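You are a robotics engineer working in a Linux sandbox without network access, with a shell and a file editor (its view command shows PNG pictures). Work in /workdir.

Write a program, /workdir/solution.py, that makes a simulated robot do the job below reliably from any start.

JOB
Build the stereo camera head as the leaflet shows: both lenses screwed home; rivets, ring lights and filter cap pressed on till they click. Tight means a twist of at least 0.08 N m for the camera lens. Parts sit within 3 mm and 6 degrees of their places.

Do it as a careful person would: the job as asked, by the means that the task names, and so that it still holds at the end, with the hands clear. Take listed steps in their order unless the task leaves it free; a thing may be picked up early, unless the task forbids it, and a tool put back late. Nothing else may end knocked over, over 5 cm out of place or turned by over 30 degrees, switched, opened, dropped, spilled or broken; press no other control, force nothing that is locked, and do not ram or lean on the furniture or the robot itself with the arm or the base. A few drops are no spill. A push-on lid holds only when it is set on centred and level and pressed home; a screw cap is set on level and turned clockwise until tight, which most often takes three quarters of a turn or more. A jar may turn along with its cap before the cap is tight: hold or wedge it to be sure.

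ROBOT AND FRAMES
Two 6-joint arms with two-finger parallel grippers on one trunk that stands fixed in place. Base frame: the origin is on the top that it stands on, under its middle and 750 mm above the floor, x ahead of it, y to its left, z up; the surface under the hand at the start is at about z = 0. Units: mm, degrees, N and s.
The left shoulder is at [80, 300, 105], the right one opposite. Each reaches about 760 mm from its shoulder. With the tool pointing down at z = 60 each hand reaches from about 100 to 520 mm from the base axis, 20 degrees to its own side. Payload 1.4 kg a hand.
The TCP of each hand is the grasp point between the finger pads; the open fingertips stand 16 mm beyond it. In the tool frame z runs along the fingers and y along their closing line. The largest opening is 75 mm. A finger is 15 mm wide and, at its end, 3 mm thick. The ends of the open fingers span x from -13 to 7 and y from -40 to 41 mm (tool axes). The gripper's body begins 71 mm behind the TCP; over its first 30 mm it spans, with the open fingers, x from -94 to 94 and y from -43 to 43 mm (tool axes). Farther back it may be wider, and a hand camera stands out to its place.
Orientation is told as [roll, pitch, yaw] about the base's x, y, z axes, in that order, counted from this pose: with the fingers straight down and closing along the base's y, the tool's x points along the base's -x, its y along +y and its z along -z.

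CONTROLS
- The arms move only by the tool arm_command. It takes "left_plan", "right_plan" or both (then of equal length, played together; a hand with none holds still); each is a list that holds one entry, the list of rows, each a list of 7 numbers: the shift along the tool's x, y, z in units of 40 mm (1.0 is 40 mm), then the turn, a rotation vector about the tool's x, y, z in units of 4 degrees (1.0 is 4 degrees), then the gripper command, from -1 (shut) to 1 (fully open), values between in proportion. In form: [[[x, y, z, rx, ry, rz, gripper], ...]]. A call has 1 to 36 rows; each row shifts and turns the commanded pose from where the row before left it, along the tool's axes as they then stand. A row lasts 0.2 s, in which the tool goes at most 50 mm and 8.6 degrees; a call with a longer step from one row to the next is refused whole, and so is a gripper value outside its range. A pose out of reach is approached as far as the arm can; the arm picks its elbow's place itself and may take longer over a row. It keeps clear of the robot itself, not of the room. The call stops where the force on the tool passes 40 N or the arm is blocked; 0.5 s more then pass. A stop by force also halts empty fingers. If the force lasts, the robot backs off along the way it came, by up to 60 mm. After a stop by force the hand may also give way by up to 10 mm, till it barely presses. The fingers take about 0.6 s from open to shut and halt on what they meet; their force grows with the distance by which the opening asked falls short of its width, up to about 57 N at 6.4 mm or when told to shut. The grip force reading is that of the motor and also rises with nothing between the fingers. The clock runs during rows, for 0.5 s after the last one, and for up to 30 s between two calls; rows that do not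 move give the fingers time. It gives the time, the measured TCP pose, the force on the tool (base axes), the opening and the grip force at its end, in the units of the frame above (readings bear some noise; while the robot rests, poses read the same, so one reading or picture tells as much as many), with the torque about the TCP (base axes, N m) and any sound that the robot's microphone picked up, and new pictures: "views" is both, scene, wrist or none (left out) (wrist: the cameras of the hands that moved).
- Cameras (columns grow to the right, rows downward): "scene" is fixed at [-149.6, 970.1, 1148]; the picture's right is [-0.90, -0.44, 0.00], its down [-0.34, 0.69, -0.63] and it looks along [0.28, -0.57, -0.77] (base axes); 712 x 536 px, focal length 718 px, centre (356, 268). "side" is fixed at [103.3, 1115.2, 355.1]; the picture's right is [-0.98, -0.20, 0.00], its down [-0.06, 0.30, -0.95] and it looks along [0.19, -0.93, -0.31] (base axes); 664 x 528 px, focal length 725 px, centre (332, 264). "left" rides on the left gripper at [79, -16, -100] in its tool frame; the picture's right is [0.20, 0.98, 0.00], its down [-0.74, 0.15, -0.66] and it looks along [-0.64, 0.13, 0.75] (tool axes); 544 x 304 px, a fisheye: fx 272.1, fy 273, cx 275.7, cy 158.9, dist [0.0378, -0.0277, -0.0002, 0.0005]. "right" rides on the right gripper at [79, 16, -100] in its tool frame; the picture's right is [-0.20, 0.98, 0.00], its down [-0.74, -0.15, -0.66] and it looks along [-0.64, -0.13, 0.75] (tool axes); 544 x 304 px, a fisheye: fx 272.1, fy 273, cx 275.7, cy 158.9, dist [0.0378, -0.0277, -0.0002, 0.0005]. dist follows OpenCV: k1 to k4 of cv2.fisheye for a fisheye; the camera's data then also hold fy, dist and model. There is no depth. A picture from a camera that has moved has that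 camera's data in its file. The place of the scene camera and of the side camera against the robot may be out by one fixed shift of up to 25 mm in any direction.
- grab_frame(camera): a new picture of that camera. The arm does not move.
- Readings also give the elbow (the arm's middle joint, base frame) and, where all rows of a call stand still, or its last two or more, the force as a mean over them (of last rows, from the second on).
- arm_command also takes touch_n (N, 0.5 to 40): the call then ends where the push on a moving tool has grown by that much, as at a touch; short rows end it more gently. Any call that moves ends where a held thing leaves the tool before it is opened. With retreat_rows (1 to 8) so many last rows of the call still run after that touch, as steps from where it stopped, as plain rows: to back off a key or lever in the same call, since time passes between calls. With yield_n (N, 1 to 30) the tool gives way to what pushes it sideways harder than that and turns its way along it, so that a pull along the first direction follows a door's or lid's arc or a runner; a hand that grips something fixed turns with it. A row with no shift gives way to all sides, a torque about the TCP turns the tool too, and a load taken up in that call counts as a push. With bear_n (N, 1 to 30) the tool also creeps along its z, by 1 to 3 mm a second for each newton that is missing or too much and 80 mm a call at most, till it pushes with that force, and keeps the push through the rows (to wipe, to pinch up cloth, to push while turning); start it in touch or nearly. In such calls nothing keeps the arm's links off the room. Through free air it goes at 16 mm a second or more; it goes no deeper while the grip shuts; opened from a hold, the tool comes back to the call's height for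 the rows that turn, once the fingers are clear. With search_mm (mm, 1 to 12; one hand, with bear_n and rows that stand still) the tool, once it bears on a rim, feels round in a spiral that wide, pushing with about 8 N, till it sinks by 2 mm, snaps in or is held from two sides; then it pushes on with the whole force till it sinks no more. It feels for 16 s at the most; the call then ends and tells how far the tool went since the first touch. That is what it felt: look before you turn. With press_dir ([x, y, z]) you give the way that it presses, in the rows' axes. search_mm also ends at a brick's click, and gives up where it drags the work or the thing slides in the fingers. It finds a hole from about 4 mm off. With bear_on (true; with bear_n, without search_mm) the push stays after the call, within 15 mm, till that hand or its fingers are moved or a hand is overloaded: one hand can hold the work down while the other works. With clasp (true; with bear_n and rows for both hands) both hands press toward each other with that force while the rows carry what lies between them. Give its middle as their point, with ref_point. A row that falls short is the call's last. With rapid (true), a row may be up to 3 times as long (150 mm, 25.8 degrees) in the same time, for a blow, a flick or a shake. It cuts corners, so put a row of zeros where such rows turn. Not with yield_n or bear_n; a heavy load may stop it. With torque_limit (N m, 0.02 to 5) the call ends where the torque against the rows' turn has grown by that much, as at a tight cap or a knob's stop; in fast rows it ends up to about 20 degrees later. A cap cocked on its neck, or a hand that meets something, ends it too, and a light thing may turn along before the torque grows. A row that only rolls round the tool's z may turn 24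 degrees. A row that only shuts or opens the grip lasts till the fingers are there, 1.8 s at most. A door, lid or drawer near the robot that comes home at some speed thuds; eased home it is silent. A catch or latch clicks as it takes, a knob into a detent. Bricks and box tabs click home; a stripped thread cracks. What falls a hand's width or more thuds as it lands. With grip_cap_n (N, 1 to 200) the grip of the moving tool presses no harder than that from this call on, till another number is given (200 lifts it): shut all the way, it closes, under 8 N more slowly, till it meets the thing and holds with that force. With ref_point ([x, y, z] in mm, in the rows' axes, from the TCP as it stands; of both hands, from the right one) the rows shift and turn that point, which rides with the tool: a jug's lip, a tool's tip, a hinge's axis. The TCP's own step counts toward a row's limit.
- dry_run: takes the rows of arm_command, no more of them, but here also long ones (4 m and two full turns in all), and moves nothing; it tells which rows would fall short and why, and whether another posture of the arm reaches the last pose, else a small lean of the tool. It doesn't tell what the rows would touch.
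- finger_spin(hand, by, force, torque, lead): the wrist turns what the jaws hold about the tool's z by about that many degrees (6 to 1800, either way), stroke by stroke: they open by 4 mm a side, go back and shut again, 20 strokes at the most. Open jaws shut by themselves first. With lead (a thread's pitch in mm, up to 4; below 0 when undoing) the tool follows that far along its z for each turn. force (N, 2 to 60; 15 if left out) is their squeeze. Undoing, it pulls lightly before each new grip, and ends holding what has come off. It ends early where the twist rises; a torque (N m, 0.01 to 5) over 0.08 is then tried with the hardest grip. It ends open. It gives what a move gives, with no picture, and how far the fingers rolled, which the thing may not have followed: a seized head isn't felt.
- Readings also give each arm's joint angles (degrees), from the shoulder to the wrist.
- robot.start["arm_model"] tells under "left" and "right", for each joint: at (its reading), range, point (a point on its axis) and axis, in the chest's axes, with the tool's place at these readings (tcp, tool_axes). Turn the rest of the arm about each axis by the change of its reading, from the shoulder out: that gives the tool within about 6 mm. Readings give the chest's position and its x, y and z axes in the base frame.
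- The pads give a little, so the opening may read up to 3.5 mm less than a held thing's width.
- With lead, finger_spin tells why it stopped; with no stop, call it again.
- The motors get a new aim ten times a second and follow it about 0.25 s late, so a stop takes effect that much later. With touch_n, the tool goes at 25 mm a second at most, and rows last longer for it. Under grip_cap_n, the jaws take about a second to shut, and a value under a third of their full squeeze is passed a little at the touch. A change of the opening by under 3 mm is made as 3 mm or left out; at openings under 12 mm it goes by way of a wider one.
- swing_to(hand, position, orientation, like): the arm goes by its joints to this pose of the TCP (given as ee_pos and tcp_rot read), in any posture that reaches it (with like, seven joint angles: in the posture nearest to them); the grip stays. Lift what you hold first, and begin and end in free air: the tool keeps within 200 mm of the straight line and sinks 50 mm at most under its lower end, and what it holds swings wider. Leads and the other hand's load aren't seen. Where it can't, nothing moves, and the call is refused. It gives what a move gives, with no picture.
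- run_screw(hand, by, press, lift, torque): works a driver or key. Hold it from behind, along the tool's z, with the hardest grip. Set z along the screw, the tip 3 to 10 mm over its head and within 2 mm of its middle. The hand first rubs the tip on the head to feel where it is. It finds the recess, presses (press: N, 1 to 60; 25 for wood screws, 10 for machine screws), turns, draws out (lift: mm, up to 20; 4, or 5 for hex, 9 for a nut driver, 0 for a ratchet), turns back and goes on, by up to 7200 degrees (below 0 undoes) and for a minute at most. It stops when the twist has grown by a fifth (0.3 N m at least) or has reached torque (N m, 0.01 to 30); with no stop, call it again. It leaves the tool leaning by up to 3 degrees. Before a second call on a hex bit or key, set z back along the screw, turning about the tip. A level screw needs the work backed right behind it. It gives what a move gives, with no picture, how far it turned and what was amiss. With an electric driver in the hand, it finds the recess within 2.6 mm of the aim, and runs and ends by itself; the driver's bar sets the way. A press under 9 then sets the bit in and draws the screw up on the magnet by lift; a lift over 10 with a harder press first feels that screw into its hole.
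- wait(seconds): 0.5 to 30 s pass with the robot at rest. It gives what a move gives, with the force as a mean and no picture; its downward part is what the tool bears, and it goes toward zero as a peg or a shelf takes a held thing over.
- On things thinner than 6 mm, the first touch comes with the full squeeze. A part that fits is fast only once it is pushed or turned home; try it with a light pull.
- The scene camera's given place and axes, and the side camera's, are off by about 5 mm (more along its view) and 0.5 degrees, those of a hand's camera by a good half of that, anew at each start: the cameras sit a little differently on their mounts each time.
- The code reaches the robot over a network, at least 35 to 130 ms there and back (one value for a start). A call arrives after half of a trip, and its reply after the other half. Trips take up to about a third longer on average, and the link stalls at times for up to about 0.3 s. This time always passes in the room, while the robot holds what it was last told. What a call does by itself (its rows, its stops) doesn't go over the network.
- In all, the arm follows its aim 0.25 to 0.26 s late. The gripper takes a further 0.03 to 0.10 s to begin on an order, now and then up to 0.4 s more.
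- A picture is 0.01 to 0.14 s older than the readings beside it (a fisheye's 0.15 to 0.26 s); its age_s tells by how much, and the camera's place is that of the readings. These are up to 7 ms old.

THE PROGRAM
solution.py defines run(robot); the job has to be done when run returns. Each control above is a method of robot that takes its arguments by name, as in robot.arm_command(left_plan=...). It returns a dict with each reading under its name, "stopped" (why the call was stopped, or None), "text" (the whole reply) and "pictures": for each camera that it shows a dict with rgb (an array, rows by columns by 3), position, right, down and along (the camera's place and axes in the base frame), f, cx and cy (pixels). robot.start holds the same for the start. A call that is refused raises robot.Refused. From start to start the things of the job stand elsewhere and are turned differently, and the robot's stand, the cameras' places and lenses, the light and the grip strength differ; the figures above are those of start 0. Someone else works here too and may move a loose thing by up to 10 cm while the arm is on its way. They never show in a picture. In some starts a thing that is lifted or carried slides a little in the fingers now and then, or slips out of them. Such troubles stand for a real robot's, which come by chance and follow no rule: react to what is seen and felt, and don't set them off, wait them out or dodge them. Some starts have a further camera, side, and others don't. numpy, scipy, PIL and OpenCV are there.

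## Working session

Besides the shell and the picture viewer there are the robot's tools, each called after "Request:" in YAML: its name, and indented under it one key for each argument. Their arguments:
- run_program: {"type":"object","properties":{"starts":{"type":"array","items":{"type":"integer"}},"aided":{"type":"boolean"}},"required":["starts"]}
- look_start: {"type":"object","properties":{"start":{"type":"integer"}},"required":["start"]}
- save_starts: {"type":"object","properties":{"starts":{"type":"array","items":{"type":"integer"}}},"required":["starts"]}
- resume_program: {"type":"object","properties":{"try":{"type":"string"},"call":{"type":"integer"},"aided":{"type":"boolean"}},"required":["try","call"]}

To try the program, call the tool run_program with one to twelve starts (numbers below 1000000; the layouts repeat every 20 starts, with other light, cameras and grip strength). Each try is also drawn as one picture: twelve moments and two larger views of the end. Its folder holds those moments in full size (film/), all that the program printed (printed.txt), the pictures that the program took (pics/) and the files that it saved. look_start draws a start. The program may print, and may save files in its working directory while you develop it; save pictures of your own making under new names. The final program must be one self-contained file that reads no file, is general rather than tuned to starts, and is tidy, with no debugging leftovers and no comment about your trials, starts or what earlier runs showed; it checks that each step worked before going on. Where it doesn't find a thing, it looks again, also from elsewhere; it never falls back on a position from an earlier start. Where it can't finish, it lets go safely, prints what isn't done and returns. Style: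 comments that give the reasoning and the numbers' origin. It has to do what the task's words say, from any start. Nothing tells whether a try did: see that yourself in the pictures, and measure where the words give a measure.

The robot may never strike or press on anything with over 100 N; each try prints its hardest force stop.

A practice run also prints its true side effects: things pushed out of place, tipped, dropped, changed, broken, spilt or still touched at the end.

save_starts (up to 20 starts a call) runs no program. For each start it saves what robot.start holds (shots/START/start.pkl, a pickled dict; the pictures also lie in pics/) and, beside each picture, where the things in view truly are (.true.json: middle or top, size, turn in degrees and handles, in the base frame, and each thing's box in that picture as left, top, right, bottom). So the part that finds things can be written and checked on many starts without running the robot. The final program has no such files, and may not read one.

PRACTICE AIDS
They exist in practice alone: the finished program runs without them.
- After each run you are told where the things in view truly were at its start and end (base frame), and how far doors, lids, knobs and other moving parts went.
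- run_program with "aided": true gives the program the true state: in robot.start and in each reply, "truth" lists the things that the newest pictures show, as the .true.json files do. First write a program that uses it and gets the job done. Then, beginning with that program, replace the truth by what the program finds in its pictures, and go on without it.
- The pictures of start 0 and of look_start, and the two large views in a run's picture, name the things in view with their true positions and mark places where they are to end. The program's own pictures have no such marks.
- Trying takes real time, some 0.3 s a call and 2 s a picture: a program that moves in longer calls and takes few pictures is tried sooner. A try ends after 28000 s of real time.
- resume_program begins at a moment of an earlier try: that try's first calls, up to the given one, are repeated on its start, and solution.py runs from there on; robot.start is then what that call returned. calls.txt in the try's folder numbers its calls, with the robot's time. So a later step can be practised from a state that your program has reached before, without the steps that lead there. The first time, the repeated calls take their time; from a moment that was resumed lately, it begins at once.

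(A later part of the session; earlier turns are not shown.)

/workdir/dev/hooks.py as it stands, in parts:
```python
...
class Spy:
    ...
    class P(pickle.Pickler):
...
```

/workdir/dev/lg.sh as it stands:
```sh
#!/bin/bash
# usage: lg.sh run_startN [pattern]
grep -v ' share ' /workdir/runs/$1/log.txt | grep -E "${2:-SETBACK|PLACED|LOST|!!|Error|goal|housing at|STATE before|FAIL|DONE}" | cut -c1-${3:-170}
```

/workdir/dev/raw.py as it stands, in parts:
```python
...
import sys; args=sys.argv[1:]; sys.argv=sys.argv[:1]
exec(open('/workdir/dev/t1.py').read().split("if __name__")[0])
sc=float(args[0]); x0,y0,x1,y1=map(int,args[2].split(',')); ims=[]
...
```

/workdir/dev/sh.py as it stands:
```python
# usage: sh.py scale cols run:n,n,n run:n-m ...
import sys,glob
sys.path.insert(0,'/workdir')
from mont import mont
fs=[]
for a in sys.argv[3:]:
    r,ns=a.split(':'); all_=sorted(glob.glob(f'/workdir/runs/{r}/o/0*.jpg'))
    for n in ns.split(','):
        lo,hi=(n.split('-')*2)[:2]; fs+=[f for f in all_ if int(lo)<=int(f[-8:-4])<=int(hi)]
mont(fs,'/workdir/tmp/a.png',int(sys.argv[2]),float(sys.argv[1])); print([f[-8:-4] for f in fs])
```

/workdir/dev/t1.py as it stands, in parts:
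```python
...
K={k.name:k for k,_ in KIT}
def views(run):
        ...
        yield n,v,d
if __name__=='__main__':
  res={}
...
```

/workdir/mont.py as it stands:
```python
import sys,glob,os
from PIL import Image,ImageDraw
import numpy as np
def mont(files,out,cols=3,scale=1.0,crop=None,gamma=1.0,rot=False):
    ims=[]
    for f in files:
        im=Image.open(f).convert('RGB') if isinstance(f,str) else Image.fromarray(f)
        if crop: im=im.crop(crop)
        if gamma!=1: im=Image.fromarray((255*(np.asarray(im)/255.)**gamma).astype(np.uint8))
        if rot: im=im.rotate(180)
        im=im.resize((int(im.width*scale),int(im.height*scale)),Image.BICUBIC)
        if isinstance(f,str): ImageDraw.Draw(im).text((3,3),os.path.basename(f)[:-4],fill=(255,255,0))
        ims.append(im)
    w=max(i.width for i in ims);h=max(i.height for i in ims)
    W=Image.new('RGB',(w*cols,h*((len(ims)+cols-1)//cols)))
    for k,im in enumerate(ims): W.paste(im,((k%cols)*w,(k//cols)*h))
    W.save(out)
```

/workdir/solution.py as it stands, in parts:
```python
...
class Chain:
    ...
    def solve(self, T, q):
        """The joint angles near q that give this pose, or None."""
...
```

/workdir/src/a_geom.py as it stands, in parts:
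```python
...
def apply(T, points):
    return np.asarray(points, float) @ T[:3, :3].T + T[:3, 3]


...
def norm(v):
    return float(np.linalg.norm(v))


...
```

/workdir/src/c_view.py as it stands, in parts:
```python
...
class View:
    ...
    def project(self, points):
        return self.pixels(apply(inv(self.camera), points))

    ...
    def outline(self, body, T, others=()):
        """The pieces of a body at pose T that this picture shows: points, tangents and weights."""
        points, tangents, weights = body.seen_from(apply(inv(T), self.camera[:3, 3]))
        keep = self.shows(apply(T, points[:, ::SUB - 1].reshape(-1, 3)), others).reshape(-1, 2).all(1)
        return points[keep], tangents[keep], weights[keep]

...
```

View /workdir/tmp/a.png

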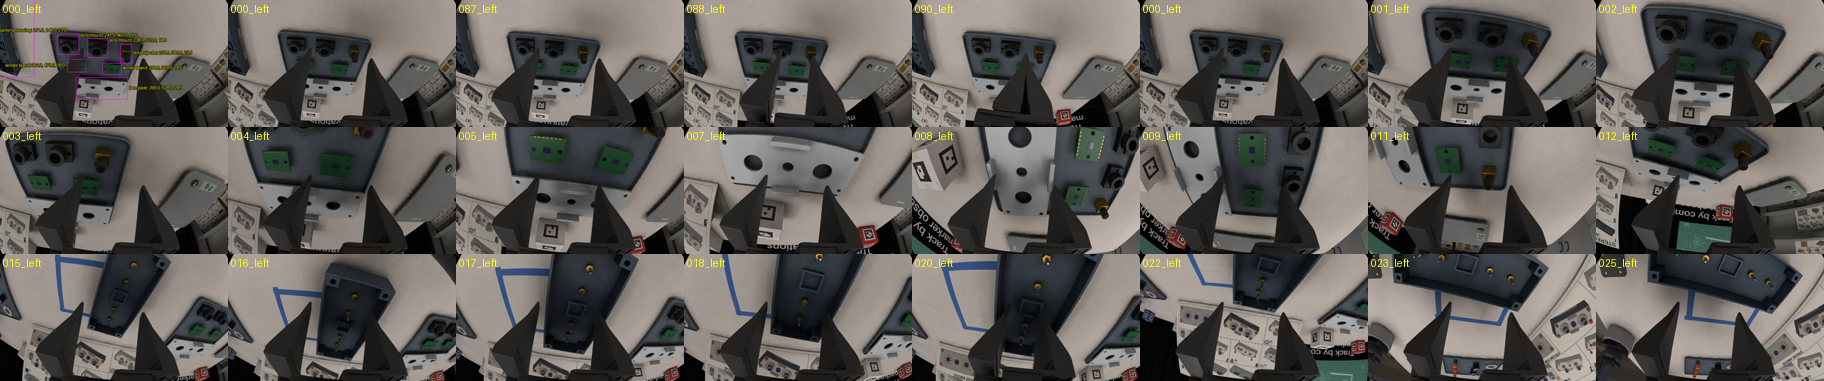

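Request:
run_program:
  starts: [1,2,3,5,8,14]
  aided: true

```text
start 1: the program ran to its end; ended at 1177 s after 651 calls; force stops 1, the hardest at 49 N; side effects: head projector is still touched; head filter is still touched; picture: runs/017_start1/film.png
truly, at the start (base frame, mm): camera housing middle [278.0, 71.0, 21.0], turned 62.0 degrees; dot projector middle [186.0, 538.0, 25.0], turned -86.0 degrees; face plate middle [319.0, 447.0, 28.0], turned -91.0 degrees; sensor board middle [250.0, 520.0, 18.0], turned -86.0 degrees; lens mount middle [191.0, 474.0, 17.0], turned -86.0 degrees; sensor board middle [257.0, 430.0, 20.0], turned -86.0 degrees; lens mount middle [196.0, 408.0, 17.0], turned -86.0 degrees; push rivet middle [218.0, -145.0, 21.0], turned -90.0 degrees; push rivet middle [218.0, -195.0, 21.0], turned -90.0 degrees; push rivet middle [218.0, -245.0, 21.0], turned -90.0 degrees; push rivet middle [218.0, -295.0, 21.0], turned -90.0 degrees; camera lens middle [300.0, -160.0, 22.0], turned -90.0 degrees; camera lens middle [300.0, -226.0, 22.0], turned -90.0 degrees; ring light middle [366.0, -172.0, 10.0], turned -90.0 degrees; ring light middle [366.0, -268.0, 10.0], turned -90.0 degrees; filter cap middle [300.0, -288.0, 12.0], turned -90.0 degrees
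truly, at the end (base frame, mm): camera housing middle [320.0, -222.0, 21.0], turned -26.0 degrees; dot projector middle [320.0, -221.0, 39.0], turned 64.0 degrees; face plate middle [320.0, -221.0, 52.0], turned 154.0 degrees; sensor board middle [365.0, -244.0, 28.0], turned 155.0 degrees; lens mount middle [365.0, -244.0, 42.0], turned 154.0 degrees; sensor board middle [275.0, -199.0, 28.0], turned 154.0 degrees; lens mount middle [275.0, -200.0, 42.0], turned 154.0 degrees; push rivet middle [383.0, -361.0, 16.0], turned -121.0 degrees; push rivet middle [305.0, 62.0, 8.0], turned 11.0 degrees; push rivet middle [249.0, -162.0, 54.0], turned -13.0 degrees; push rivet middle [227.0, -203.0, 54.0], turned -69.0 degrees; camera lens middle [275.0, -199.0, 66.0], turned -137.0 degrees; camera lens middle [365.0, -244.0, 67.0], turned -111.0 degrees; ring light middle [374.0, -360.0, 10.0], turned -115.0 degrees; ring light middle [333.0, -447.0, 10.0], turned -115.0 degrees; filter cap middle [311.0, -237.0, 65.0], turned -88.0 degrees

start 2: the program ran to its end; ended at 444 s after 268 calls; force stops 0; side effects: none; picture: runs/017_start2/film.png
truly, at the start (base frame, mm): camera housing middle [212.0, 142.0, 21.0], turned -136.0 degrees; dot projector middle [245.0, 558.0, 25.0], turned -90.0 degrees; face plate middle [416.0, 570.0, 25.0], turned -92.0 degrees; sensor board middle [307.0, 535.0, 18.0], turned -90.0 degrees; lens mount middle [245.0, 494.0, 17.0], turned -90.0 degrees; sensor board middle [307.0, 445.0, 18.0], turned -90.0 degrees; lens mount middle [245.0, 428.0, 17.0], turned -90.0 degrees; push rivet middle [271.0, -146.0, 21.0], turned -90.0 degrees; push rivet middle [271.0, -196.0, 21.0], turned -90.0 degrees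; push rivet middle [270.0, -246.0, 21.0], turned -90.0 degrees; push rivet middle [270.0, -296.0, 21.0], turned -90.0 degrees; camera lens middle [353.0, -161.0, 22.0], turned -90.0 degrees; camera lens middle [352.0, -227.0, 22.0], turned -90.0 degrees; ring light middle [419.0, -173.0, 10.0], turned -90.0 degrees; ring light middle [418.0, -269.0, 10.0], turned -90.0 degrees; filter cap middle [352.0, -289.0, 12.0], turned -90.0 degrees
truly, at the end (base frame, mm): camera housing middle [219.0, -46.0, 21.0], turned -151.0 degrees; dot projector middle [219.0, -45.0, 39.0], turned 120.0 degrees; face plate middle [421.0, 574.0, 24.0], turned -92.0 degrees; sensor board middle [176.0, -71.0, 28.0], turned -151.0 degrees; lens mount middle [176.0, -70.0, 42.0], turned -150.0 degrees; sensor board middle [262.0, -22.0, 28.0], turned -150.0 degrees; lens mount middle [262.0, -21.0, 42.0], turned -150.0 degrees; push rivet middle [271.0, -146.0, 21.0], turned -90.0 degrees; push rivet middle [271.0, -196.0, 21.0], turned -90.0 degrees; push rivet middle [270.0, -246.0, 21.0], turned -90.0 degrees; push rivet middle [270.0, -296.0, 21.0], turned -90.0 degrees; camera lens middle [353.0, -161.0, 22.0], turned -90.0 degrees; camera lens middle [352.0, -227.0, 22.0], turned -90.0 degrees; ring light middle [419.0, -173.0, 10.0], turned -90.0 degrees; ring light middle [418.0, -269.0, 10.0], turned -90.0 degrees; filter cap middle [352.0, -289.0, 12.0], turned -90.0 degrees

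start 3: the program ran to its end; ended at 590 s after 332 calls; force stops 0; side effects: none; picture: runs/017_start3/film.png
truly, at the start (base frame, mm): camera housing middle [222.0, 79.0, 21.0], turned -159.0 degrees; dot projector middle [240.0, 460.0, 25.0], turned -93.0 degrees; face plate middle [380.0, 388.0, 28.0], turned 124.0 degrees; sensor board middle [300.0, 434.0, 18.0], turned -92.0 degrees; lens mount middle [237.0, 396.0, 17.0], turned -93.0 degrees; sensor board middle [296.0, 344.0, 18.0], turned -93.0 degrees; lens mount middle [234.0, 330.0, 17.0], turned -93.0 degrees; push rivet middle [277.0, -273.0, 21.0], turned -95.0 degrees; push rivet middle [273.0, -322.0, 21.0], turned -95.0 degrees; push rivet middle [269.0, -372.0, 21.0], turned -95.0 degrees; push rivet middle [265.0, -422.0, 21.0], turned -95.0 degrees; camera lens middle [358.0, -294.0, 22.0], turned -95.0 degrees; camera lens middle [352.0, -360.0, 22.0], turned -95.0 degrees; ring light middle [422.0, -311.0, 10.0], turned -95.0 degrees; ring light middle [415.0, -407.0, 10.0], turned -95.0 degrees; filter cap middle [347.0, -422.0, 12.0], turned -95.0 degrees
truly, at the end (base frame, mm): camera housing middle [224.0, -44.0, 21.0], turned -159.0 degrees; dot projector middle [240.0, 460.0, 25.0], turned -93.0 degrees; face plate middle [224.0, 151.0, 10.0], turned 151.0 degrees; sensor board middle [177.0, -62.0, 28.0], turned -159.0 degrees; lens mount middle [309.0, 393.0, 17.0], turned -82.0 degrees; sensor board middle [270.0, -26.0, 28.0], turned -160.0 degrees; lens mount middle [271.0, -26.0, 42.0], turned -159.0 degrees; push rivet middle [277.0, -273.0, 21.0], turned -95.0 degrees; push rivet middle [273.0, -322.0, 21.0], turned -95.0 degrees; push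 rivet middle [269.0, -372.0, 21.0], turned -95.0 degrees; push rivet middle [265.0, -422.0, 21.0], turned -95.0 degrees; camera lens middle [358.0, -294.0, 22.0], turned -95.0 degrees; camera lens middle [352.0, -360.0, 22.0], turned -95.0 degrees; ring light middle [422.0, -311.0, 10.0], turned -95.0 degrees; ring light middle [415.0, -407.0, 10.0], turned -95.0 degrees; filter cap middle [347.0, -422.0, 12.0], turned -95.0 degrees

start 5: the program ran to its end; ended at 448 s after 237 calls; force stops 0; side effects: head face is still touched; picture: runs/017_start5/film.png
truly, at the start (base frame, mm): camera housing middle [299.0, 218.0, 21.0], turned 42.0 degrees; dot projector middle [240.0, 645.0, 25.0], turned -92.0 degrees; face plate middle [375.0, 669.0, 28.0], turned 99.0 degrees; sensor board middle [301.0, 619.0, 18.0], turned -92.0 degrees; lens mount middle [237.0, 581.0, 17.0], turned -92.0 degrees; sensor board middle [297.0, 529.0, 18.0], turned -92.0 degrees; lens mount middle [234.0, 515.0, 17.0], turned -92.0 degrees; push rivet middle [273.0, -73.0, 21.0], turned -93.0 degrees; push rivet middle [270.0, -123.0, 21.0], turned -93.0 degrees; push rivet middle [267.0, -173.0, 21.0], turned -93.0 degrees; push rivet middle [264.0, -223.0, 21.0], turned -93.0 degrees; camera lens middle [354.0, -93.0, 22.0], turned -93.0 degrees; camera lens middle [350.0, -159.0, 22.0], turned -93.0 degrees; ring light middle [419.0, -109.0, 10.0], turned -93.0 degrees; ring light middle [414.0, -204.0, 10.0], turned -93.0 degrees; filter cap middle [347.0, -221.0, 12.0], turned -93.0 degrees
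truly, at the end (base frame, mm): camera housing middle [178.0, -12.0, 21.0], turned 72.0 degrees; dot projector middle [178.0, -12.0, 39.0], turned 72.0 degrees; face plate middle [374.0, 672.0, 29.0], turned 99.0 degrees; sensor board middle [163.0, -60.0, 28.0], turned -109.0 degrees; lens mount middle [163.0, -59.0, 42.0], turned -108.0 degrees; sensor board middle [193.0, 36.0, 28.0], turned -108.0 degrees; lens mount middle [193.0, 36.0, 42.0], turned -107.0 degrees; push rivet middle [273.0, -73.0, 21.0], turned -93.0 degrees; push rivet middle [270.0, -123.0, 21.0], turned -93.0 degrees; push rivet middle [267.0, -173.0, 21.0], turned -93.0 degrees; push rivet middle [264.0, -223.0, 21.0], turned -93.0 degrees; camera lens middle [354.0, -93.0, 22.0], turned -93.0 degrees; camera lens middle [350.0, -159.0, 22.0], turned -93.0 degrees; ring light middle [419.0, -109.0, 10.0], turned -93.0 degrees; ring light middle [414.0, -204.0, 10.0], turned -93.0 degrees; filter cap middle [347.0, -221.0, 12.0], turned -93.0 degrees

start 8: the program ran to its end; ended at 624 s after 368 calls; force stops 0; side effects: head face is still touched; head pin0 is still touched; picture: runs/017_start8/film.png
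truly, at the start (base frame, mm): camera housing middle [262.0, 87.0, 21.0], turned 179.0 degrees; dot projector middle [242.0, 430.0, 25.0], turned -87.0 degrees; face plate middle [375.0, 466.0, 24.0], turned 58.0 degrees; sensor board middle [305.0, 410.0, 19.0], turned -87.0 degrees; lens mount middle [245.0, 366.0, 17.0], turned -87.0 degrees; sensor board middle [309.0, 320.0, 18.0], turned -87.0 degrees; lens mount middle [248.0, 300.0, 17.0], turned -87.0 degrees; push rivet middle [265.0, -248.0, 21.0], turned -86.0 degrees; push rivet middle [269.0, -298.0, 21.0], turned -86.0 degrees; push rivet middle [272.0, -348.0, 21.0], turned -86.0 degrees; push rivet middle [275.0, -398.0, 21.0], turned -86.0 degrees; camera lens middle [348.0, -258.0, 22.0], turned -86.0 degrees; camera lens middle [352.0, -324.0, 22.0], turned -86.0 degrees; ring light middle [415.0, -266.0, 10.0], turned -86.0 degrees; ring light middle [421.0, -361.0, 10.0], turned -86.0 degrees; filter cap middle [356.0, -386.0, 12.0], turned -86.0 degrees
truly, at the end (base frame, mm): camera housing middle [213.0, -177.0, 21.0], turned 145.0 degrees; dot projector middle [212.0, -177.0, 39.0], turned 145.0 degrees; face plate middle [212.0, -178.0, 52.0], turned 146.0 degrees; sensor board middle [253.0, -206.0, 28.0], turned 145.0 degrees; lens mount middle [253.0, -206.0, 42.0], turned 145.0 degrees; sensor board middle [172.0, -148.0, 28.0], turned 145.0 degrees; lens mount middle [171.0, -149.0, 42.0], turned 145.0 degrees; push rivet middle [305.0, -203.0, 46.0], turned -84.0 degrees; push rivet middle [262.0, -353.0, 21.0], turned -78.0 degrees; push rivet middle [273.0, -401.0, 21.0], turned -78.0 degrees; push rivet middle [284.0, -450.0, 21.0], turned -76.0 degrees; camera lens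 middle [334.0, -300.0, 22.0], turned -77.0 degrees; camera lens middle [349.0, -364.0, 22.0], turned -77.0 degrees; ring light middle [401.0, -297.0, 10.0], turned -77.0 degrees; ring light middle [423.0, -390.0, 10.0], turned -77.0 degrees; filter cap middle [362.0, -424.0, 12.0], turned -77.0 degrees

start 14: the program ran to its end; ended at 563 s after 333 calls; force stops 0; side effects: none; picture: runs/017_start14/film.png
truly, at the start (base frame, mm): camera housing middle [228.0, 288.0, 21.0], turned -110.0 degrees; dot projector middle [245.0, 658.0, 25.0], turned -90.0 degrees; face plate middle [332.0, 512.0, 27.0], turned -92.0 degrees; sensor board middle [307.0, 635.0, 18.0], turned -90.0 degrees; lens mount middle [245.0, 594.0, 17.0], turned -90.0 degrees; sensor board middle [307.0, 545.0, 19.0], turned -90.0 degrees; lens mount middle [245.0, 528.0, 17.0], turned -90.0 degrees; push rivet middle [267.0, -54.0, 21.0], turned -88.0 degrees; push rivet middle [269.0, -104.0, 21.0], turned -88.0 degrees; push rivet middle [271.0, -154.0, 21.0], turned -88.0 degrees; push rivet middle [273.0, -204.0, 21.0], turned -88.0 degrees; camera lens middle [350.0, -65.0, 22.0], turned -88.0 degrees; camera lens middle [352.0, -131.0, 22.0], turned -88.0 degrees; ring light middle [416.0, -75.0, 10.0], turned -88.0 degrees; ring light middle [420.0, -171.0, 10.0], turned -88.0 degrees; filter cap middle [355.0, -193.0, 12.0], turned -88.0 degrees
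truly, at the end (base frame, mm): camera housing middle [195.0, 36.0, 21.0], turned 135.0 degrees; dot projector middle [194.0, 36.0, 39.0], turned 135.0 degrees; face plate middle [193.0, 37.0, 52.0], turned 133.0 degrees; sensor board middle [229.0, 1.0, 28.0], turned 134.0 degrees; lens mount middle [229.0, 1.0, 42.0], turned 135.0 degrees; sensor board middle [159.0, 72.0, 28.0], turned 135.0 degrees; lens mount middle [159.0, 72.0, 42.0], turned 135.0 degrees; push rivet middle [284.0, -72.0, 12.0], turned -112.0 degrees; push rivet middle [267.0, -140.0, 21.0], turned -80.0 degrees; push rivet middle [275.0, -189.0, 21.0], turned -80.0 degrees; push rivet middle [283.0, -238.0, 21.0], turned -80.0 degrees; camera lens middle [341.0, -92.0, 22.0], turned -80.0 degrees; camera lens middle [352.0, -156.0, 22.0], turned -80.0 degrees; ring light middle [408.0, -92.0, 10.0], turned -80.0 degrees; ring light middle [424.0, -186.0, 10.0], turned -80.0 degrees; filter cap middle [363.0, -218.0, 12.0], turned -80.0 degrees
truly, parts that move: test lamp switch turns from -7 (shut) to 7 (open) degrees: 7 at the start, 7 to 7 on the way, 7 at the end
```

```bash
cd /workdir && for s in 2 3 5; do echo == $s; dev/lg.sh 017_start$s 'SETBACK|LOST|!!|Error|goal|housing at|FAIL|grasp |gripped|FOUND (face|lens m)' 150 | tail -n 32; done
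```

```text
== 2
  86   139 grasp sensor board 21.46 0 -0.82 0.86
  93   152 at grasp [-0.36 -0.14  0.64 -0.11 -0.01  0.07]
  94   154 gripped 42.90 54.10
 116   192 grasp lens mount 17.03 0 -0.91 0.26
 123   204 at grasp [-0.01 -0.62  0.82  0.28  0.22  0.05]
 124   206 gripped 41.00 54.40
 155   259 grasp lens mount 22.79 0 -0.88 0.53
 162   272 at grasp [-1.63 -0.47 -1.11 -0.24  0.11  0.07]
 164   275 at grasp [ 0.74  0.61 -0.82 -0.04 -0.06 -0.12]
 165   276 gripped 41.00 53.80
 182   303 grasp dot projector 17.34 0 87.39 0.59
 189   318 at grasp [ 0.51 -2.82  0.79 -0.13 -0.14 -0.21]
 192   324 at grasp [ 0.84 -0.78 -1.95 -0.81 -1.59  1.7 ]
 194   326 at grasp [-0.4   0.03  0.15  0.33  0.11 -0.26]
 195   328 gripped 19.10 54.20
 222   376 grasp face plate 23.61 0 86.68 3.60
 229   391 at grasp [  4.27  -7.21 -15.29   1.47  -0.03  -0.78]
 229   391 SETBACK the fingers don't get round the face plate
 230   392 grasp face plate 223.59 0 86.65 3.58
 237   401 at grasp [-4.28 -2.53 -2.95  0.33 -1.   -0.19]
 240   406 at grasp [-3.67 -3.24 -2.19  0.78 -0.82  0.35]
 243   411 at grasp [-3.74 -1.91 -1.02  0.76 -0.58  0.16]
 243   411 SETBACK the fingers don't get round the face plate
 244   413 grasp face plate 423.56 0 86.57 3.61
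 251   422 at grasp [-5.14 -3.78 -4.38  1.02 -1.11  0.18]
 251   422 SETBACK the fingers don't get round the face plate
 252   423 grasp face plate 623.54 0 86.53 3.62
 259   432 at grasp [-6.63 -3.78 -5.02  1.37 -1.04  0.14]
 259   432 SETBACK the fingers don't get round the face plate
 260   433 grasp face plate 823.52 0 86.49 3.64
 267   442 at grasp [-6.13 -3.53 -4.01  1.01 -0.9   0.02]
 267   442 SETBACK the fingers don't get round the face plate
== 3
  68   112 gripped 5.50 50.80
  77   125 grasp sensor board 8.29 0 -3.30 0.98
  84   137 at grasp [ 0.62  0.62  1.5  -0.28  0.19  0.16]
  87   142 at grasp [-0.17  0.05 -0.51 -0.15  0.09 -0.11]
  88   144 gripped 43.00 51.40
 103   168 grasp sensor board 17.48 0 -2.98 0.63
 109   178 at grasp [-0.16  0.01  0.27 -0.27  0.04 -0.13]
 110   179 gripped 43.00 50.50
 127   207 grasp lens mount 5.88 0 -3.42 0.06
 133   216 at grasp [ 0.03  0.26 -0.02  0.03  0.25 -0.47]
 134   218 gripped 41.00 51.30
 153   250 grasp lens mount 41.26 0 -55.55 0.37
 155   255 LOST lens mount [239.9  391.5    3.67]
 155   255 SETBACK the lens mount isn't where it was
 158   261 FOUND lens mount [305.81 387.03   3.83] 96.37 0.15
 158   261 grasp lens mount 15.82 0 6.37 0.15
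 165   270 at grasp [ -0.8    1.91 -11.27  -1.04  -0.42   0.53]
 165   270 SETBACK the fingers don't get round the lens mount
 166   272 grasp lens mount 158.50 0 96.56 0.13
 173   283 at grasp [ 1.15 -0.33  0.15  0.01  0.24 -0.08]
 174   285 gripped 29.30 51.30
 207   346 SETBACK the lens mount won't go in
 214   365 grasp lens mount 158.44 0 96.62 0.20
 221   373 at grasp [ 1.79  0.14  0.07 -0.17  0.15  0.07]
 223   376 at grasp [-0.18 -0.45 -0.65  0.11 -0.18  0.  ]
 224   378 gripped 29.20 51.20
 266   458 SETBACK the lens mount won't go in
 273   477 grasp lens mount 158.47 0 96.52 0.11
 279   483 at grasp [ 1.59 -0.56 -0.09  0.34  0.34 -0.31]
 282   488 at grasp [-0.09 -0.04 -0.26 -0.19 -0.25 -0.21]
 283   490 gripped 29.20 50.80
 325   571 SETBACK the lens mount won't go in
== 5
  35    63 housing goal [170. -20.] 70.82 393.62 from [296.47 206.56] 40.82 654.95
  35    63 grasp housing 92.14 122.14 -139.18 0.17
  44    83 at grasp [-0.32 -0.35  0.34 -0.01  0.03  0.18]
  45    84 gripped 2.90 50.10
  59   105 housing at [ 0.09 -3.53  0.82 -0.38  0.54  0.3 ]
  59   105 grasp sensor board 22.80 0 -3.02 0.75
  66   119 at grasp [-1.56 -0.4   0.97  0.1   0.05  0.05]
  69   125 at grasp [-0.69  0.8   0.11 -0.07 -0.01 -0.  ]
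  70   127 gripped 43.00 49.50
  89   161 grasp sensor board 27.49 0 -3.31 0.91
  96   176 at grasp [-1.79  0.06 -2.69 -0.31 -0.07  0.13]
  99   182 at grasp [-0.91 -0.03 -0.5   0.01 -0.09  0.11]
 100   184 gripped 43.00 49.90
 123   228 grasp lens mount 26.24 0 -2.91 0.52
 130   242 at grasp [-1.61 -0.82 -1.32 -0.25 -0.22 -0.  ]
 133   248 at grasp [-0.4   0.69 -1.19  0.04 -0.23  0.18]
 134   250 gripped 40.90 49.80
 151   279 grasp lens mount 29.99 0 -3.37 0.64
 158   293 at grasp [ 0.37 -1.28 -1.81  0.26 -0.19 -0.11]
 161   299 at grasp [ 1.89 -2.13 -1.6   0.29  0.26  0.08]
 164   304 at grasp [ 1.17  0.05 -1.51  0.27  0.19 -0.29]
 165   306 gripped 40.90 50.30
 186   345 grasp dot projector 11.56 0 84.59 0.87
 193   360 at grasp [ 1.38 -1.7  -1.55  1.59 -0.88  4.42]
 196   366 at grasp [ 1.42  0.95 -1.11 -0.4  -0.25  0.07]
 198   369 at grasp [ 0.25 -0.04 -0.95 -0.11 -0.15 -0.2 ]
 199   371 gripped 19.20 49.80
 221   414 grasp face plate 23.44 0 98.51 0.83
 229   432 at grasp [ 1.41 -0.43 -3.5   0.71 -3.59 -2.13]
 232   438 at grasp [ 0.58 -0.03 -1.16  0.2  -0.09  0.21]
 233   440 gripped 5.50 49.70
 233   440 SETBACK the left arm can't reach [338. 652.  68.]
```

```bash
cd /workdir && dev/lg.sh 017_start2 . 170 | awk '$1>=219' | head -30; python dev/sh.py 0.55 3 017_start2:224-243
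```

```text
 222   376 PLACED dot projector True [ 0.3  -0.6  -0.01 -0.02 -0.06  0.28] 18.29
 222   376 STATE before 5 wall 817.84 cpu 22.22
 222   376 grasp face plate 23.61 0 86.68 3.60
 229   391 at grasp [  4.27  -7.21 -15.29   1.47  -0.03  -0.78]
 229   391 SETBACK the fingers don't get round the face plate
 230   392 grasp face plate 223.59 0 86.65 3.58
 237   401 at grasp [-4.28 -2.53 -2.95  0.33 -1.   -0.19]
 240   406 at grasp [-3.67 -3.24 -2.19  0.78 -0.82  0.35]
 243   411 at grasp [-3.74 -1.91 -1.02  0.76 -0.58  0.16]
 243   411 SETBACK the fingers don't get round the face plate
 244   413 grasp face plate 423.56 0 86.57 3.61
 251   422 at grasp [-5.14 -3.78 -4.38  1.02 -1.11  0.18]
 251   422 SETBACK the fingers don't get round the face plate
 252   423 grasp face plate 623.54 0 86.53 3.62
 259   432 at grasp [-6.63 -3.78 -5.02  1.37 -1.04  0.14]
 259   432 SETBACK the fingers don't get round the face plate
 260   433 grasp face plate 823.52 0 86.49 3.64
 267   442 at grasp [-6.13 -3.53 -4.01  1.01 -0.9   0.02]
 267   442 SETBACK the fingers don't get round the face plate
 268   444 Traceback (most recent call last):
  File "solution.py", line 1762, in run
    job.prepare(); job.assemble()
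                   ~~~~~~~~~~~~^^
  File "solution.py", line 1666, in assemble
    self.attempt(self.fit, step)
    ~~~~~~~~~~~~^^^^^^^^^^^^^^^^
  File "solution.py", line 1650, in attempt
    return action(*arguments)
  File "solution.py", line 1595, in fit
    self.pick(arm, part, self.best_grasp(arm, part))
['0224', '0226', '0229', '0232', '0234', '0237', '0240', '0243']
```

View /workdir/tmp/a.png

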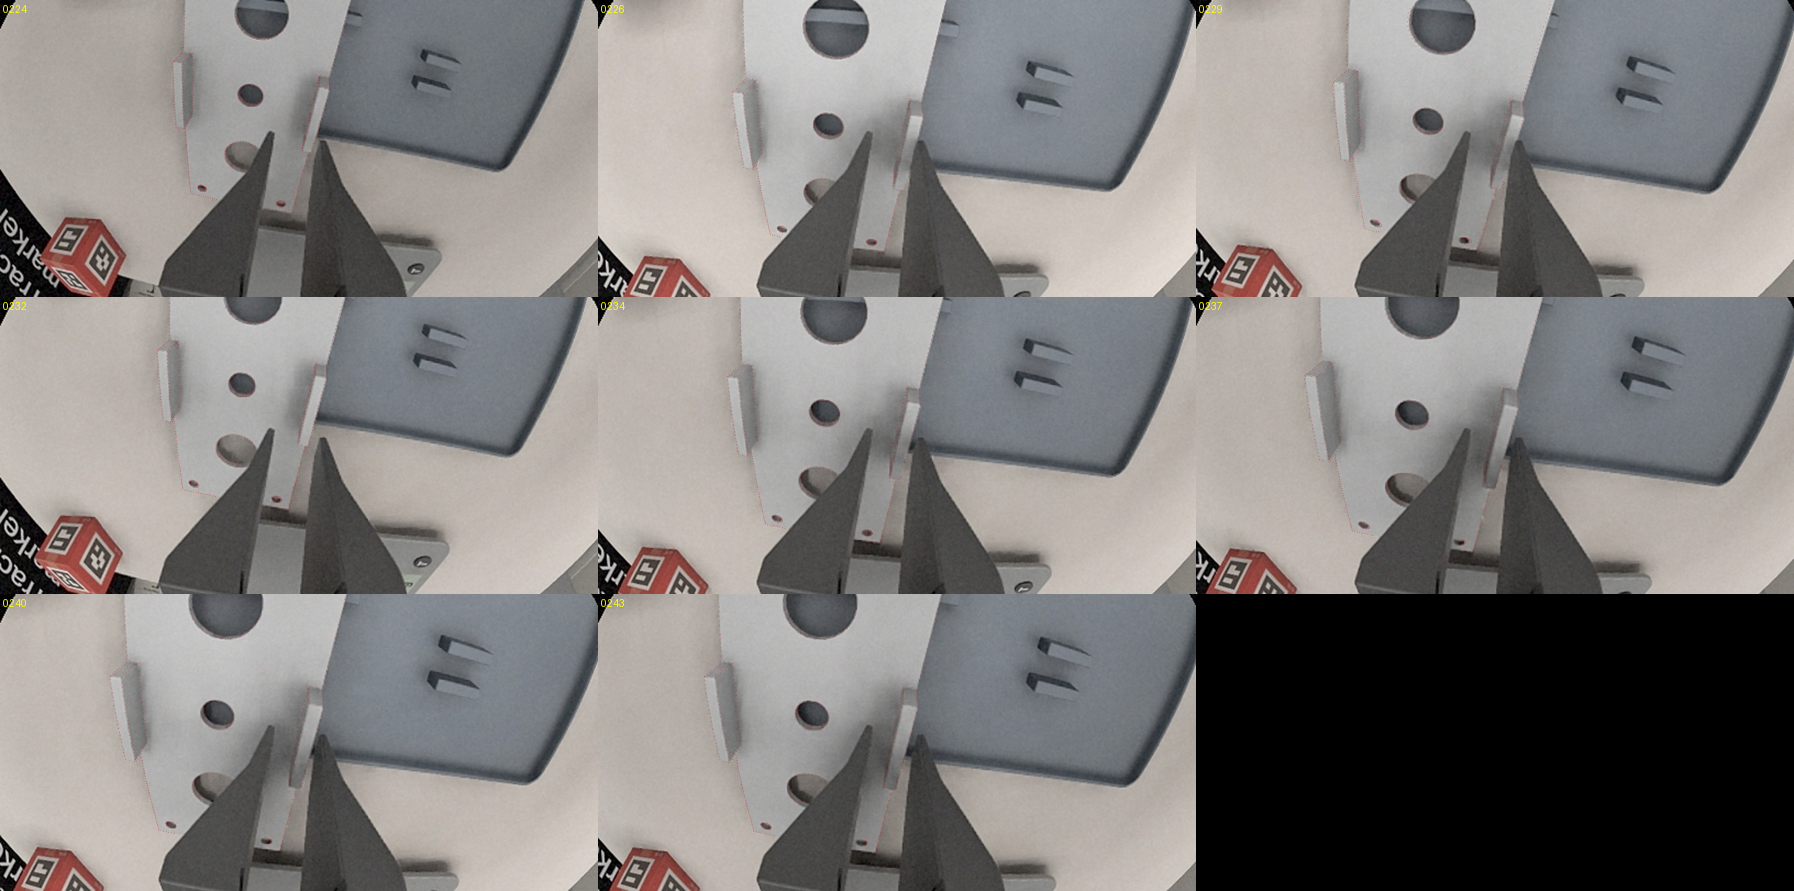

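```bash
cd /workdir && sed -n 222,232p runs/017_start2/calls.txt | cut -c1-400; ls runs/017_start2; python - <<'E'
import pickle,sys,io
sys.argv=['x']
exec(open('/workdir/solution.py').read().split("_T0=time.time()")[0])
import glob
class U(pickle.Unpickler):
    def persistent_load(s,k): return None if k=='robot' else eval(k)
    def find_class(s,m,n):
        return globals()[n] if n in globals() and not m.startswith('numpy') else super().find_class(m,n)
for r in ('017_start2','017_start5'):
  for f in sorted(glob.glob(f'runs/{r}/o/state_*.pkl'),key=lambda f:int(f.split('_')[-1][:-4])):
    d,steps,S=U(open(f,'rb')).load(); a=d['arms'][0]
    print(f[-14:],'sag',a.sag,'stick',a.stick,'q',a.q.round(),'aimq-q',a.chain.solve(a.aim,a.q)-a.q)
print(a.chain.range)
E
```

```text
222 376.1 s grab_frame
223 384.0 s arm_command
224 384.0 s grab_frame
225 385.4 s arm_command
226 385.5 s grab_frame
227 388.1 s arm_command
228 390.7 s arm_command
229 390.7 s grab_frame
230 392.3 s arm_command
231 394.1 s arm_command
232 394.2 s grab_frame
calls.txt
film
film.png
log.txt
o
pics
printed.txt
solution.py
o/state_58.pkl sag [-0.    0.16 -0.05 -0.21  0.27  0.17] stick [0.25 0.42 0.46 0.46 0.72 0.29] q [58. 18. 98. 66. 90. 88.] aimq-q [ 0.05 -0.84 -0.38  0.52  0.39  0.25]
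o/state_72.pkl sag [-0.16  0.11  0.21 -0.34  0.12  0.07] stick [0.21 0.55 0.73 0.74 0.57 0.24] q [57. 36. 69. 76. 89. -2.] aimq-q [-0.08 -0.1   1.7  -1.37 -0.14 -0.06]
o/state_86.pkl sag [-0.05  0.05  0.47 -0.3  -0.05  0.29] stick [0.14 0.51 0.58 0.76 0.66 0.36] q [57. 36. 71. 75. 89. -2.] aimq-q [-0.08 -0.95 -0.65  0.89 -0.72  0.41]
o/state_98.pkl sag [-0.   -0.06  0.08  0.01  0.05  0.05] stick [0.29 0.84 0.29 0.56 0.61 0.46] q [70. 37. 68. 77. 89. 10.] aimq-q [ 0.47  1.14 -0.37 -0.33  0.06  0.65]
/state_116.pkl sag [ 0.24 -0.24  0.04  0.05  0.06  0.2 ] stick [0.15 0.74 0.31 0.59 0.6  0.55] q [70. 38. 66. 77. 89. 11.] aimq-q [ 0.29 -1.36  0.3   0.36 -0.27  0.31]
/state_128.pkl sag [-0.23 -0.61  0.23  0.23  0.03 -0.09] stick [0.41 0.63 0.44 0.62 0.62 0.72] q [56. 36. 68. 78. 88. -3.] aimq-q [ 0.44 -0.71  0.96 -0.59 -0.31  0.44]
/state_155.pkl sag [ 0.41 -0.42  0.38  0.05  0.05  0.07] stick [0.1  0.75 0.36 0.52 0.6  0.81] q [56. 36. 70. 76. 88. -2.] aimq-q [ 0.43 -1.48 -0.42  0.91  0.07  0.82]
/state_169.pkl sag [-0.09 -0.49  0.19  0.35  0.06 -0.01] stick [0.39 0.44 0.3  0.43 0.6  0.85] q [70. 36. 67. 78. 88. 10.] aimq-q [ 0.71 -0.24 -0.65  0.18 -0.21  0.75]
/state_182.pkl sag [ 0.41  0.03 -0.16  0.44 -0.06  0.14] stick [0.1  0.73 0.49 0.48 0.67 0.94] q [70. 39. 65. 79. 88. 11.] aimq-q [ 0.48 -0.87 -0.17  0.47 -0.09  0.85]
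/state_200.pkl sag [-0.25 -0.72  0.43  0.26  0.16 -0.68] stick [0.48 0.6  0.78 0.77 0.55 0.53] q [62. 36. 69. 77. 88.  3.] aimq-q [ 0.97 -0.66  1.49 -0.71 -0.36  0.49]
/state_222.pkl sag [ 0.62 -0.38  0.35  0.26 -0.08  0.21] stick [0.12 0.79 0.82 0.77 0.68 1.04] q [63. 36. 70. 75. 88.  5.] aimq-q [ 0.58 -1.26 -0.93  1.19 -0.2   1.  ]
o/state_59.pkl sag [ 0.15  0.14 -0.1  -0.04 -0.18  0.13] stick [0.2  0.8  0.57 0.71 0.37 0.44] q [ 70.  29.  81.  68.  91. -47.] aimq-q [ 0.22 -1.01 -0.82  0.9   0.04 -0.03]
o/state_74.pkl sag [ 0.01  0.1  -0.4   0.12 -0.31  0.01] stick [0.28 0.87 0.57 0.77 0.45 0.37] q [ 59.  14. 101.  63.  90.  33.] aimq-q [-0.06  1.19  0.   -0.61  0.01 -0.13]
o/state_89.pkl sag [ 0.   -0.12 -0.2   0.2  -0.17  0.04] stick [0.29 0.75 0.69 0.73 0.38 0.39] q [ 57.  15. 101.  63.  88.  31.] aimq-q [-0.1  -1.05 -0.94  0.93 -0.53  0.3 ]
/state_104.pkl sag [ 0.05 -0.04 -0.12  0.01 -0.11  0.14] stick [0.26 1.08 0.33 0.48 0.42 0.45] q [70. 31. 77. 72. 90. 44.] aimq-q [-0.25  1.27  0.01 -0.52  0.12 -0.14]
/state_123.pkl sag [ 0.01 -0.29 -0.19  0.02  0.01  0.01] stick [0.24 0.93 0.36 0.49 0.49 0.52] q [70. 31. 77. 71. 91. 43.] aimq-q [-0.03 -0.65 -1.38  1.19 -0.39 -0.48]
/state_138.pkl sag [-0.11 -0.02  0.08 -0.19 -0.05 -0.12] stick [0.31 0.91 0.67 0.73 0.52 0.6 ] q [ 59.  14. 100.  65.  90.  33.] aimq-q [-0.15  0.66  0.84 -1.   -0.33  0.06]
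/state_151.pkl sag [-0.05 -0.27  0.1  -0.07 -0.22 -0.14] stick [0.28 0.77 0.68 0.66 0.62 0.59] q [ 58.  14. 100.  65.  90.  33.] aimq-q [-0.06 -0.76 -0.54  0.42  0.07  0.18]
/state_169.pkl sag [ 0.03  0.15 -0.24 -0.24 -0.03 -0.09] stick [0.23 0.94 0.48 0.15 0.51 0.62] q [70. 31. 77. 72. 90. 44.] aimq-q [-0.05  0.67  0.14 -0.06 -0.28  0.28]
/state_186.pkl sag [-0.06 -0.03 -0.07  0.13 -0.2   0.01] stick [0.19 0.84 0.39 0.36 0.42 0.56] q [69. 31. 76. 72. 90. 43.] aimq-q [ 0.17 -0.86 -0.74  0.77 -0.21 -0.31]
/state_204.pkl sag [-0.12  0.   -0.2   0.08 -0.    0.08] stick [0.22 0.76 1.08 0.76 0.3  0.51] q [ 74.  24.  87.  68.  90. -43.] aimq-q [ 0.15  0.32  1.36 -0.87 -0.14 -0.33]
/state_221.pkl sag [-0.22 -0.35  0.6  -0.14 -0.19 -0.19] stick [0.28 0.56 0.62 0.63 0.41 0.36] q [ 74.  23.  89.  66.  90. -43.] aimq-q [-0.42 -1.21 -0.07  0.5  -0.23  0.07]
[[-148.  173.]
 [ -88.  118.]
 [   2.  175.]
 [ -88.   88.]
 [   2.  178.]
 [-118.  118.]]
```

```bash
cd /workdir && dev/lg.sh 017_start3 'hover|dipped|in hand|seat cost' 150 | awk '$1>=174 && $1<=210' | head -30; python dev/sh.py 0.55 3 017_start3:176-186,160,162,165
```

```text
 176   287 in hand [-1.28 -0.02 18.52] 0.57
 176   287 seat cost 83.80 -160.20
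 183   306 hover [0.   1.38] [0.02 1.28 0.77 0.11 0.32 0.01]
 186   311 hover [-0.05 -0.24] [ 0.05 -0.72  2.78 -0.03  0.12  0.08]
 187   313 dipped [-0.06  0.11  0.16  0.38  0.16 -0.11] [0.06, 0.57, 4.09]
 189   316 hover [-0.27 -0.13] [-0.18 -0.54  2.4   0.12 -0.03  0.08]
 190   318 dipped [-0.1  -0.28  0.19  0.3   0.03 -0.21] [0.0, 0.33, 3.67]
 192   320 hover [-0.14 -0.32] [ 0.07 -1.05  1.46 -0.06 -0.1  -0.4 ]
 193   322 dipped [ 0.08 -0.8   0.05  0.07 -0.16 -0.4 ] [0.07, 0.5, 3.46]
 196   327 hover [0.36 0.19] [ 0.63  0.11  3.21 -0.1  -0.2  -0.04]
 197   329 dipped [ 0.61  0.54  0.49  0.29 -0.17 -0.33] [0.29, 0.66, 3.15]
 199   332 hover [0.03 0.27] [-0.31 -0.37  2.03  0.11  0.13 -0.09]
 200   334 dipped [-0.37 -0.1   0.11  0.26 -0.03 -0.39] [0.17, 1.07, 3.04]
 202   336 hover [-0.37 -0.2 ] [ 0.19 -0.5   1.75  0.06  0.26 -0.03]
 203   338 dipped [ 0.1   0.05  0.33  0.18  0.2  -0.23] [-0.16, 0.51, 3.29]
 206   344 hover [-0.11  0.51] [-0.43  0.43  2.18 -0.02  0.07 -0.04]
 207   346 dipped [-0.54  1.17  0.21  0.33 -0.34 -0.24] [0.23, 1.73, 2.27]
['0176', '0179', '0183', '0186', '0160', '0162', '0165']
```

View /workdir/tmp/a.png

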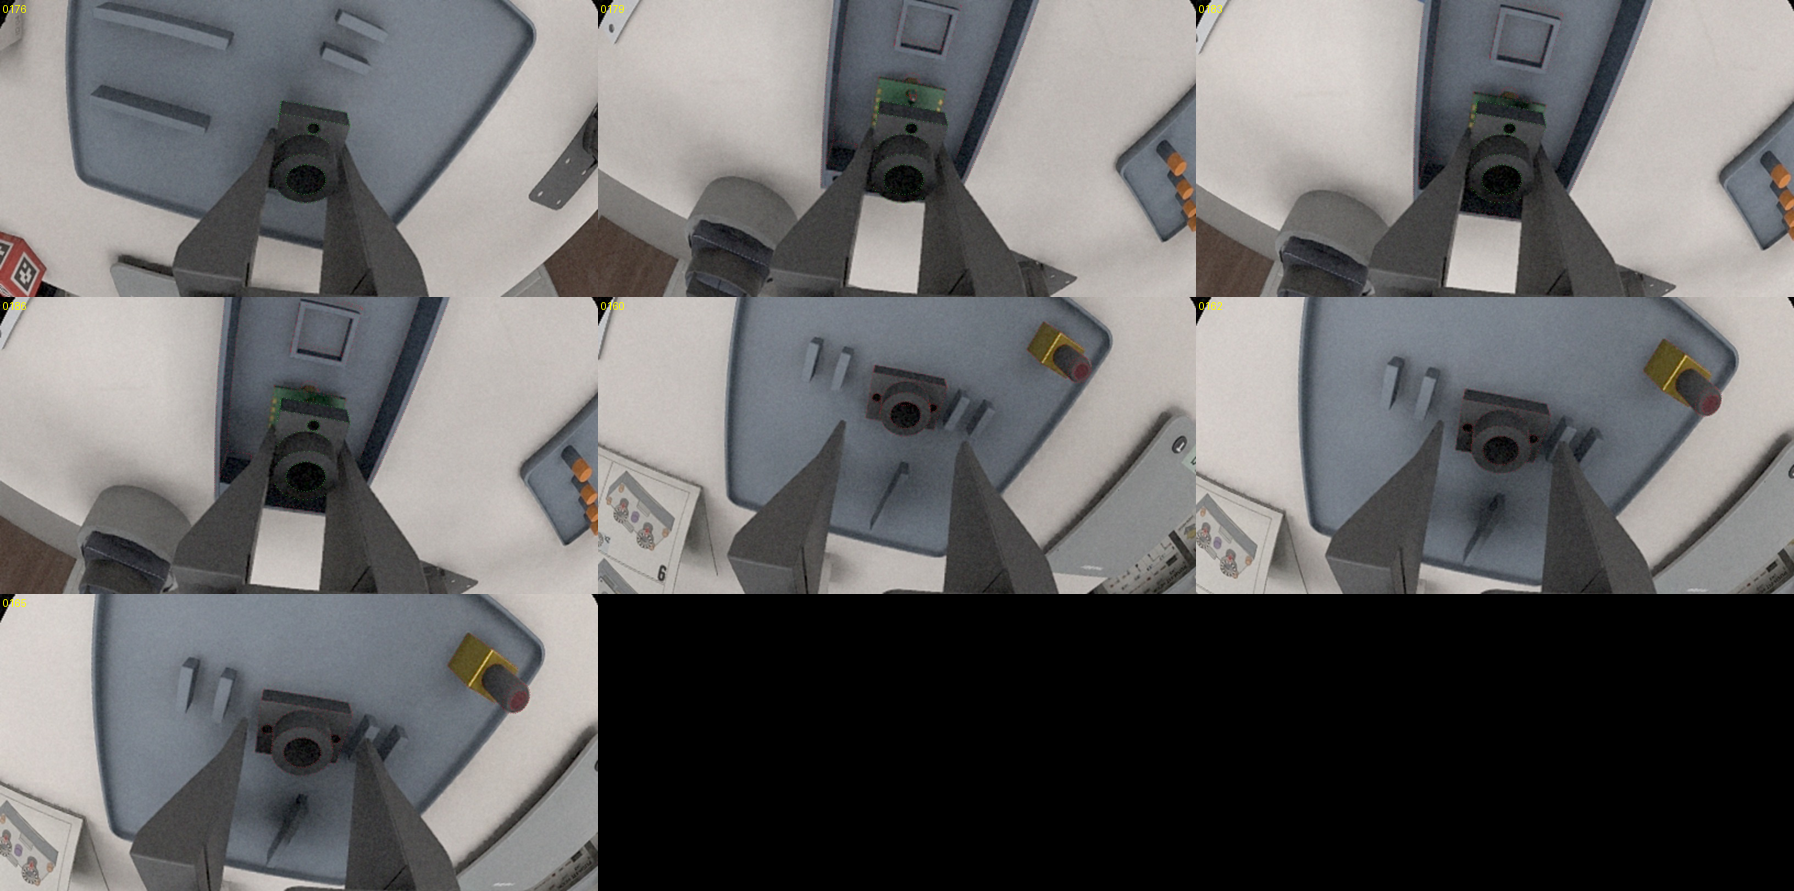

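```bash
cd /workdir && cat > dev/zo.py <<'E'
# usage: zo.py scale cols x0,y0,x1,y1 run:n,n ...   zoomed crops with the believed outlines
import sys; args=sys.argv[1:]; sys.argv=sys.argv[:1]
exec(open('/workdir/dev/t1.py').read().split("if __name__")[0])
sc=float(args[0]); x0,y0,x1,y1=map(int,args[2].split(',')); ims=[]
for a in args[3:]:
    r,ns=a.split(':'); V={n:(v,d) for n,v,d in views(r)}
    for n in ns.split(','):
        lo,hi=(n.split('-')*2)[:2]
        for k,(v,d) in V.items():
            if int(lo)<=k<=int(hi):
                im=cv2.resize((255*(v.rgb[y0:y1,x0:x1]/255)**0.5).astype(np.uint8),None,fx=sc,fy=sc,interpolation=cv2.INTER_CUBIC)
                for name,T,held,_ in d['things']:
                    others=[(K[b].body,P) for b,P,_,_ in d['things'] if P is not T and norm(P[:3,3]-T[:3,3])<160]
                    p,tg,w=v.outline(K[name].body if held else K[name].stowed,T,others)
                    if len(p):
                        u=((v.project(apply(T,p[:,1::2].reshape(-1,3)))-[x0,y0]+0.5)*sc-0.5).round().astype(int)
                        for q in u: cv2.circle(im,(int(q[0]),int(q[1])),1,(0,255,0) if held else (255,0,0),-1)
                cv2.putText(im,str(k),(3,14),0,0.5,(255,255,0)); ims.append(im)
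mont(ims,'/workdir/tmp/a.png',int(args[1]))
E
python dev/zo.py 4 3 205,0,355,190 017_start3:179,186,189; grep -A4 -E '^ 18[36] ' runs/017_start3/log.txt | cut -c1-150 | head -20; grep PLACED runs/017_start3/log.txt
```

```text
 183   306     housing share 0.79 n 249 tint 0.91 0.91 [ 0.56 -0.07  0.55 -0.2  -0.37 -0.11]
 183   306     lens mount share 0.77 n 75 tint 0.81 0.80 [ 0.04  0.1   0.13  0.1   0.03 -0.09]
 183   306     sensor board share 0.70 n 25 tint 0.13 0.28 [-0.11 -0.29 -0.53 -0.26 -1.01  0.04]
 183   306 hover [0.   1.38] [0.02 1.28 0.77 0.11 0.32 0.01]
 186   311     housing share 0.78 n 247 tint 0.88 0.91 [ 0.37 -0.19  0.02 -0.18 -0.2  -0.07]
 186   311     lens mount share 0.76 n 74 tint 0.78 0.80 [-0.04 -0.01 -0.02 -0.02  0.08 -0.08]
 186   311     sensor board share 0.73 n 26 tint 0.51 0.95 [-0.06 -0.22 -0.25 -0.61 -0.86  0.12]
 186   311 hover [-0.05 -0.24] [ 0.05 -0.72  2.78 -0.03  0.12  0.08]
 187   313 dipped [-0.06  0.11  0.16  0.38  0.16 -0.11] [0.06, 0.57, 4.09]
 189   316     housing share 0.77 n 247 tint 0.88 0.91 [ 0.17  0.3   0.09 -0.1  -0.12 -0.06]
 189   316     lens mount share 0.76 n 75 tint 0.78 0.78 [-0.02 -0.05 -0.04 -0.03 -0.01 -0.  ]
 189   316     sensor board share 0.68 n 26 tint 0.46 0.94 [-0.06 -0.12 -0.3  -0.07 -0.67  0.02]
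 103   168 PLACED sensor board True [-0.33 -0.1   0.3   0.2  -0.14 -0.49] 26.10
 127   207 PLACED sensor board True [-0.23 -0.37  0.39  0.14 -0.06  0.41] 26.19
 153   250 PLACED lens mount True [ 0.49 -0.22  0.46 -0.04  0.13  0.21] 28.66
```

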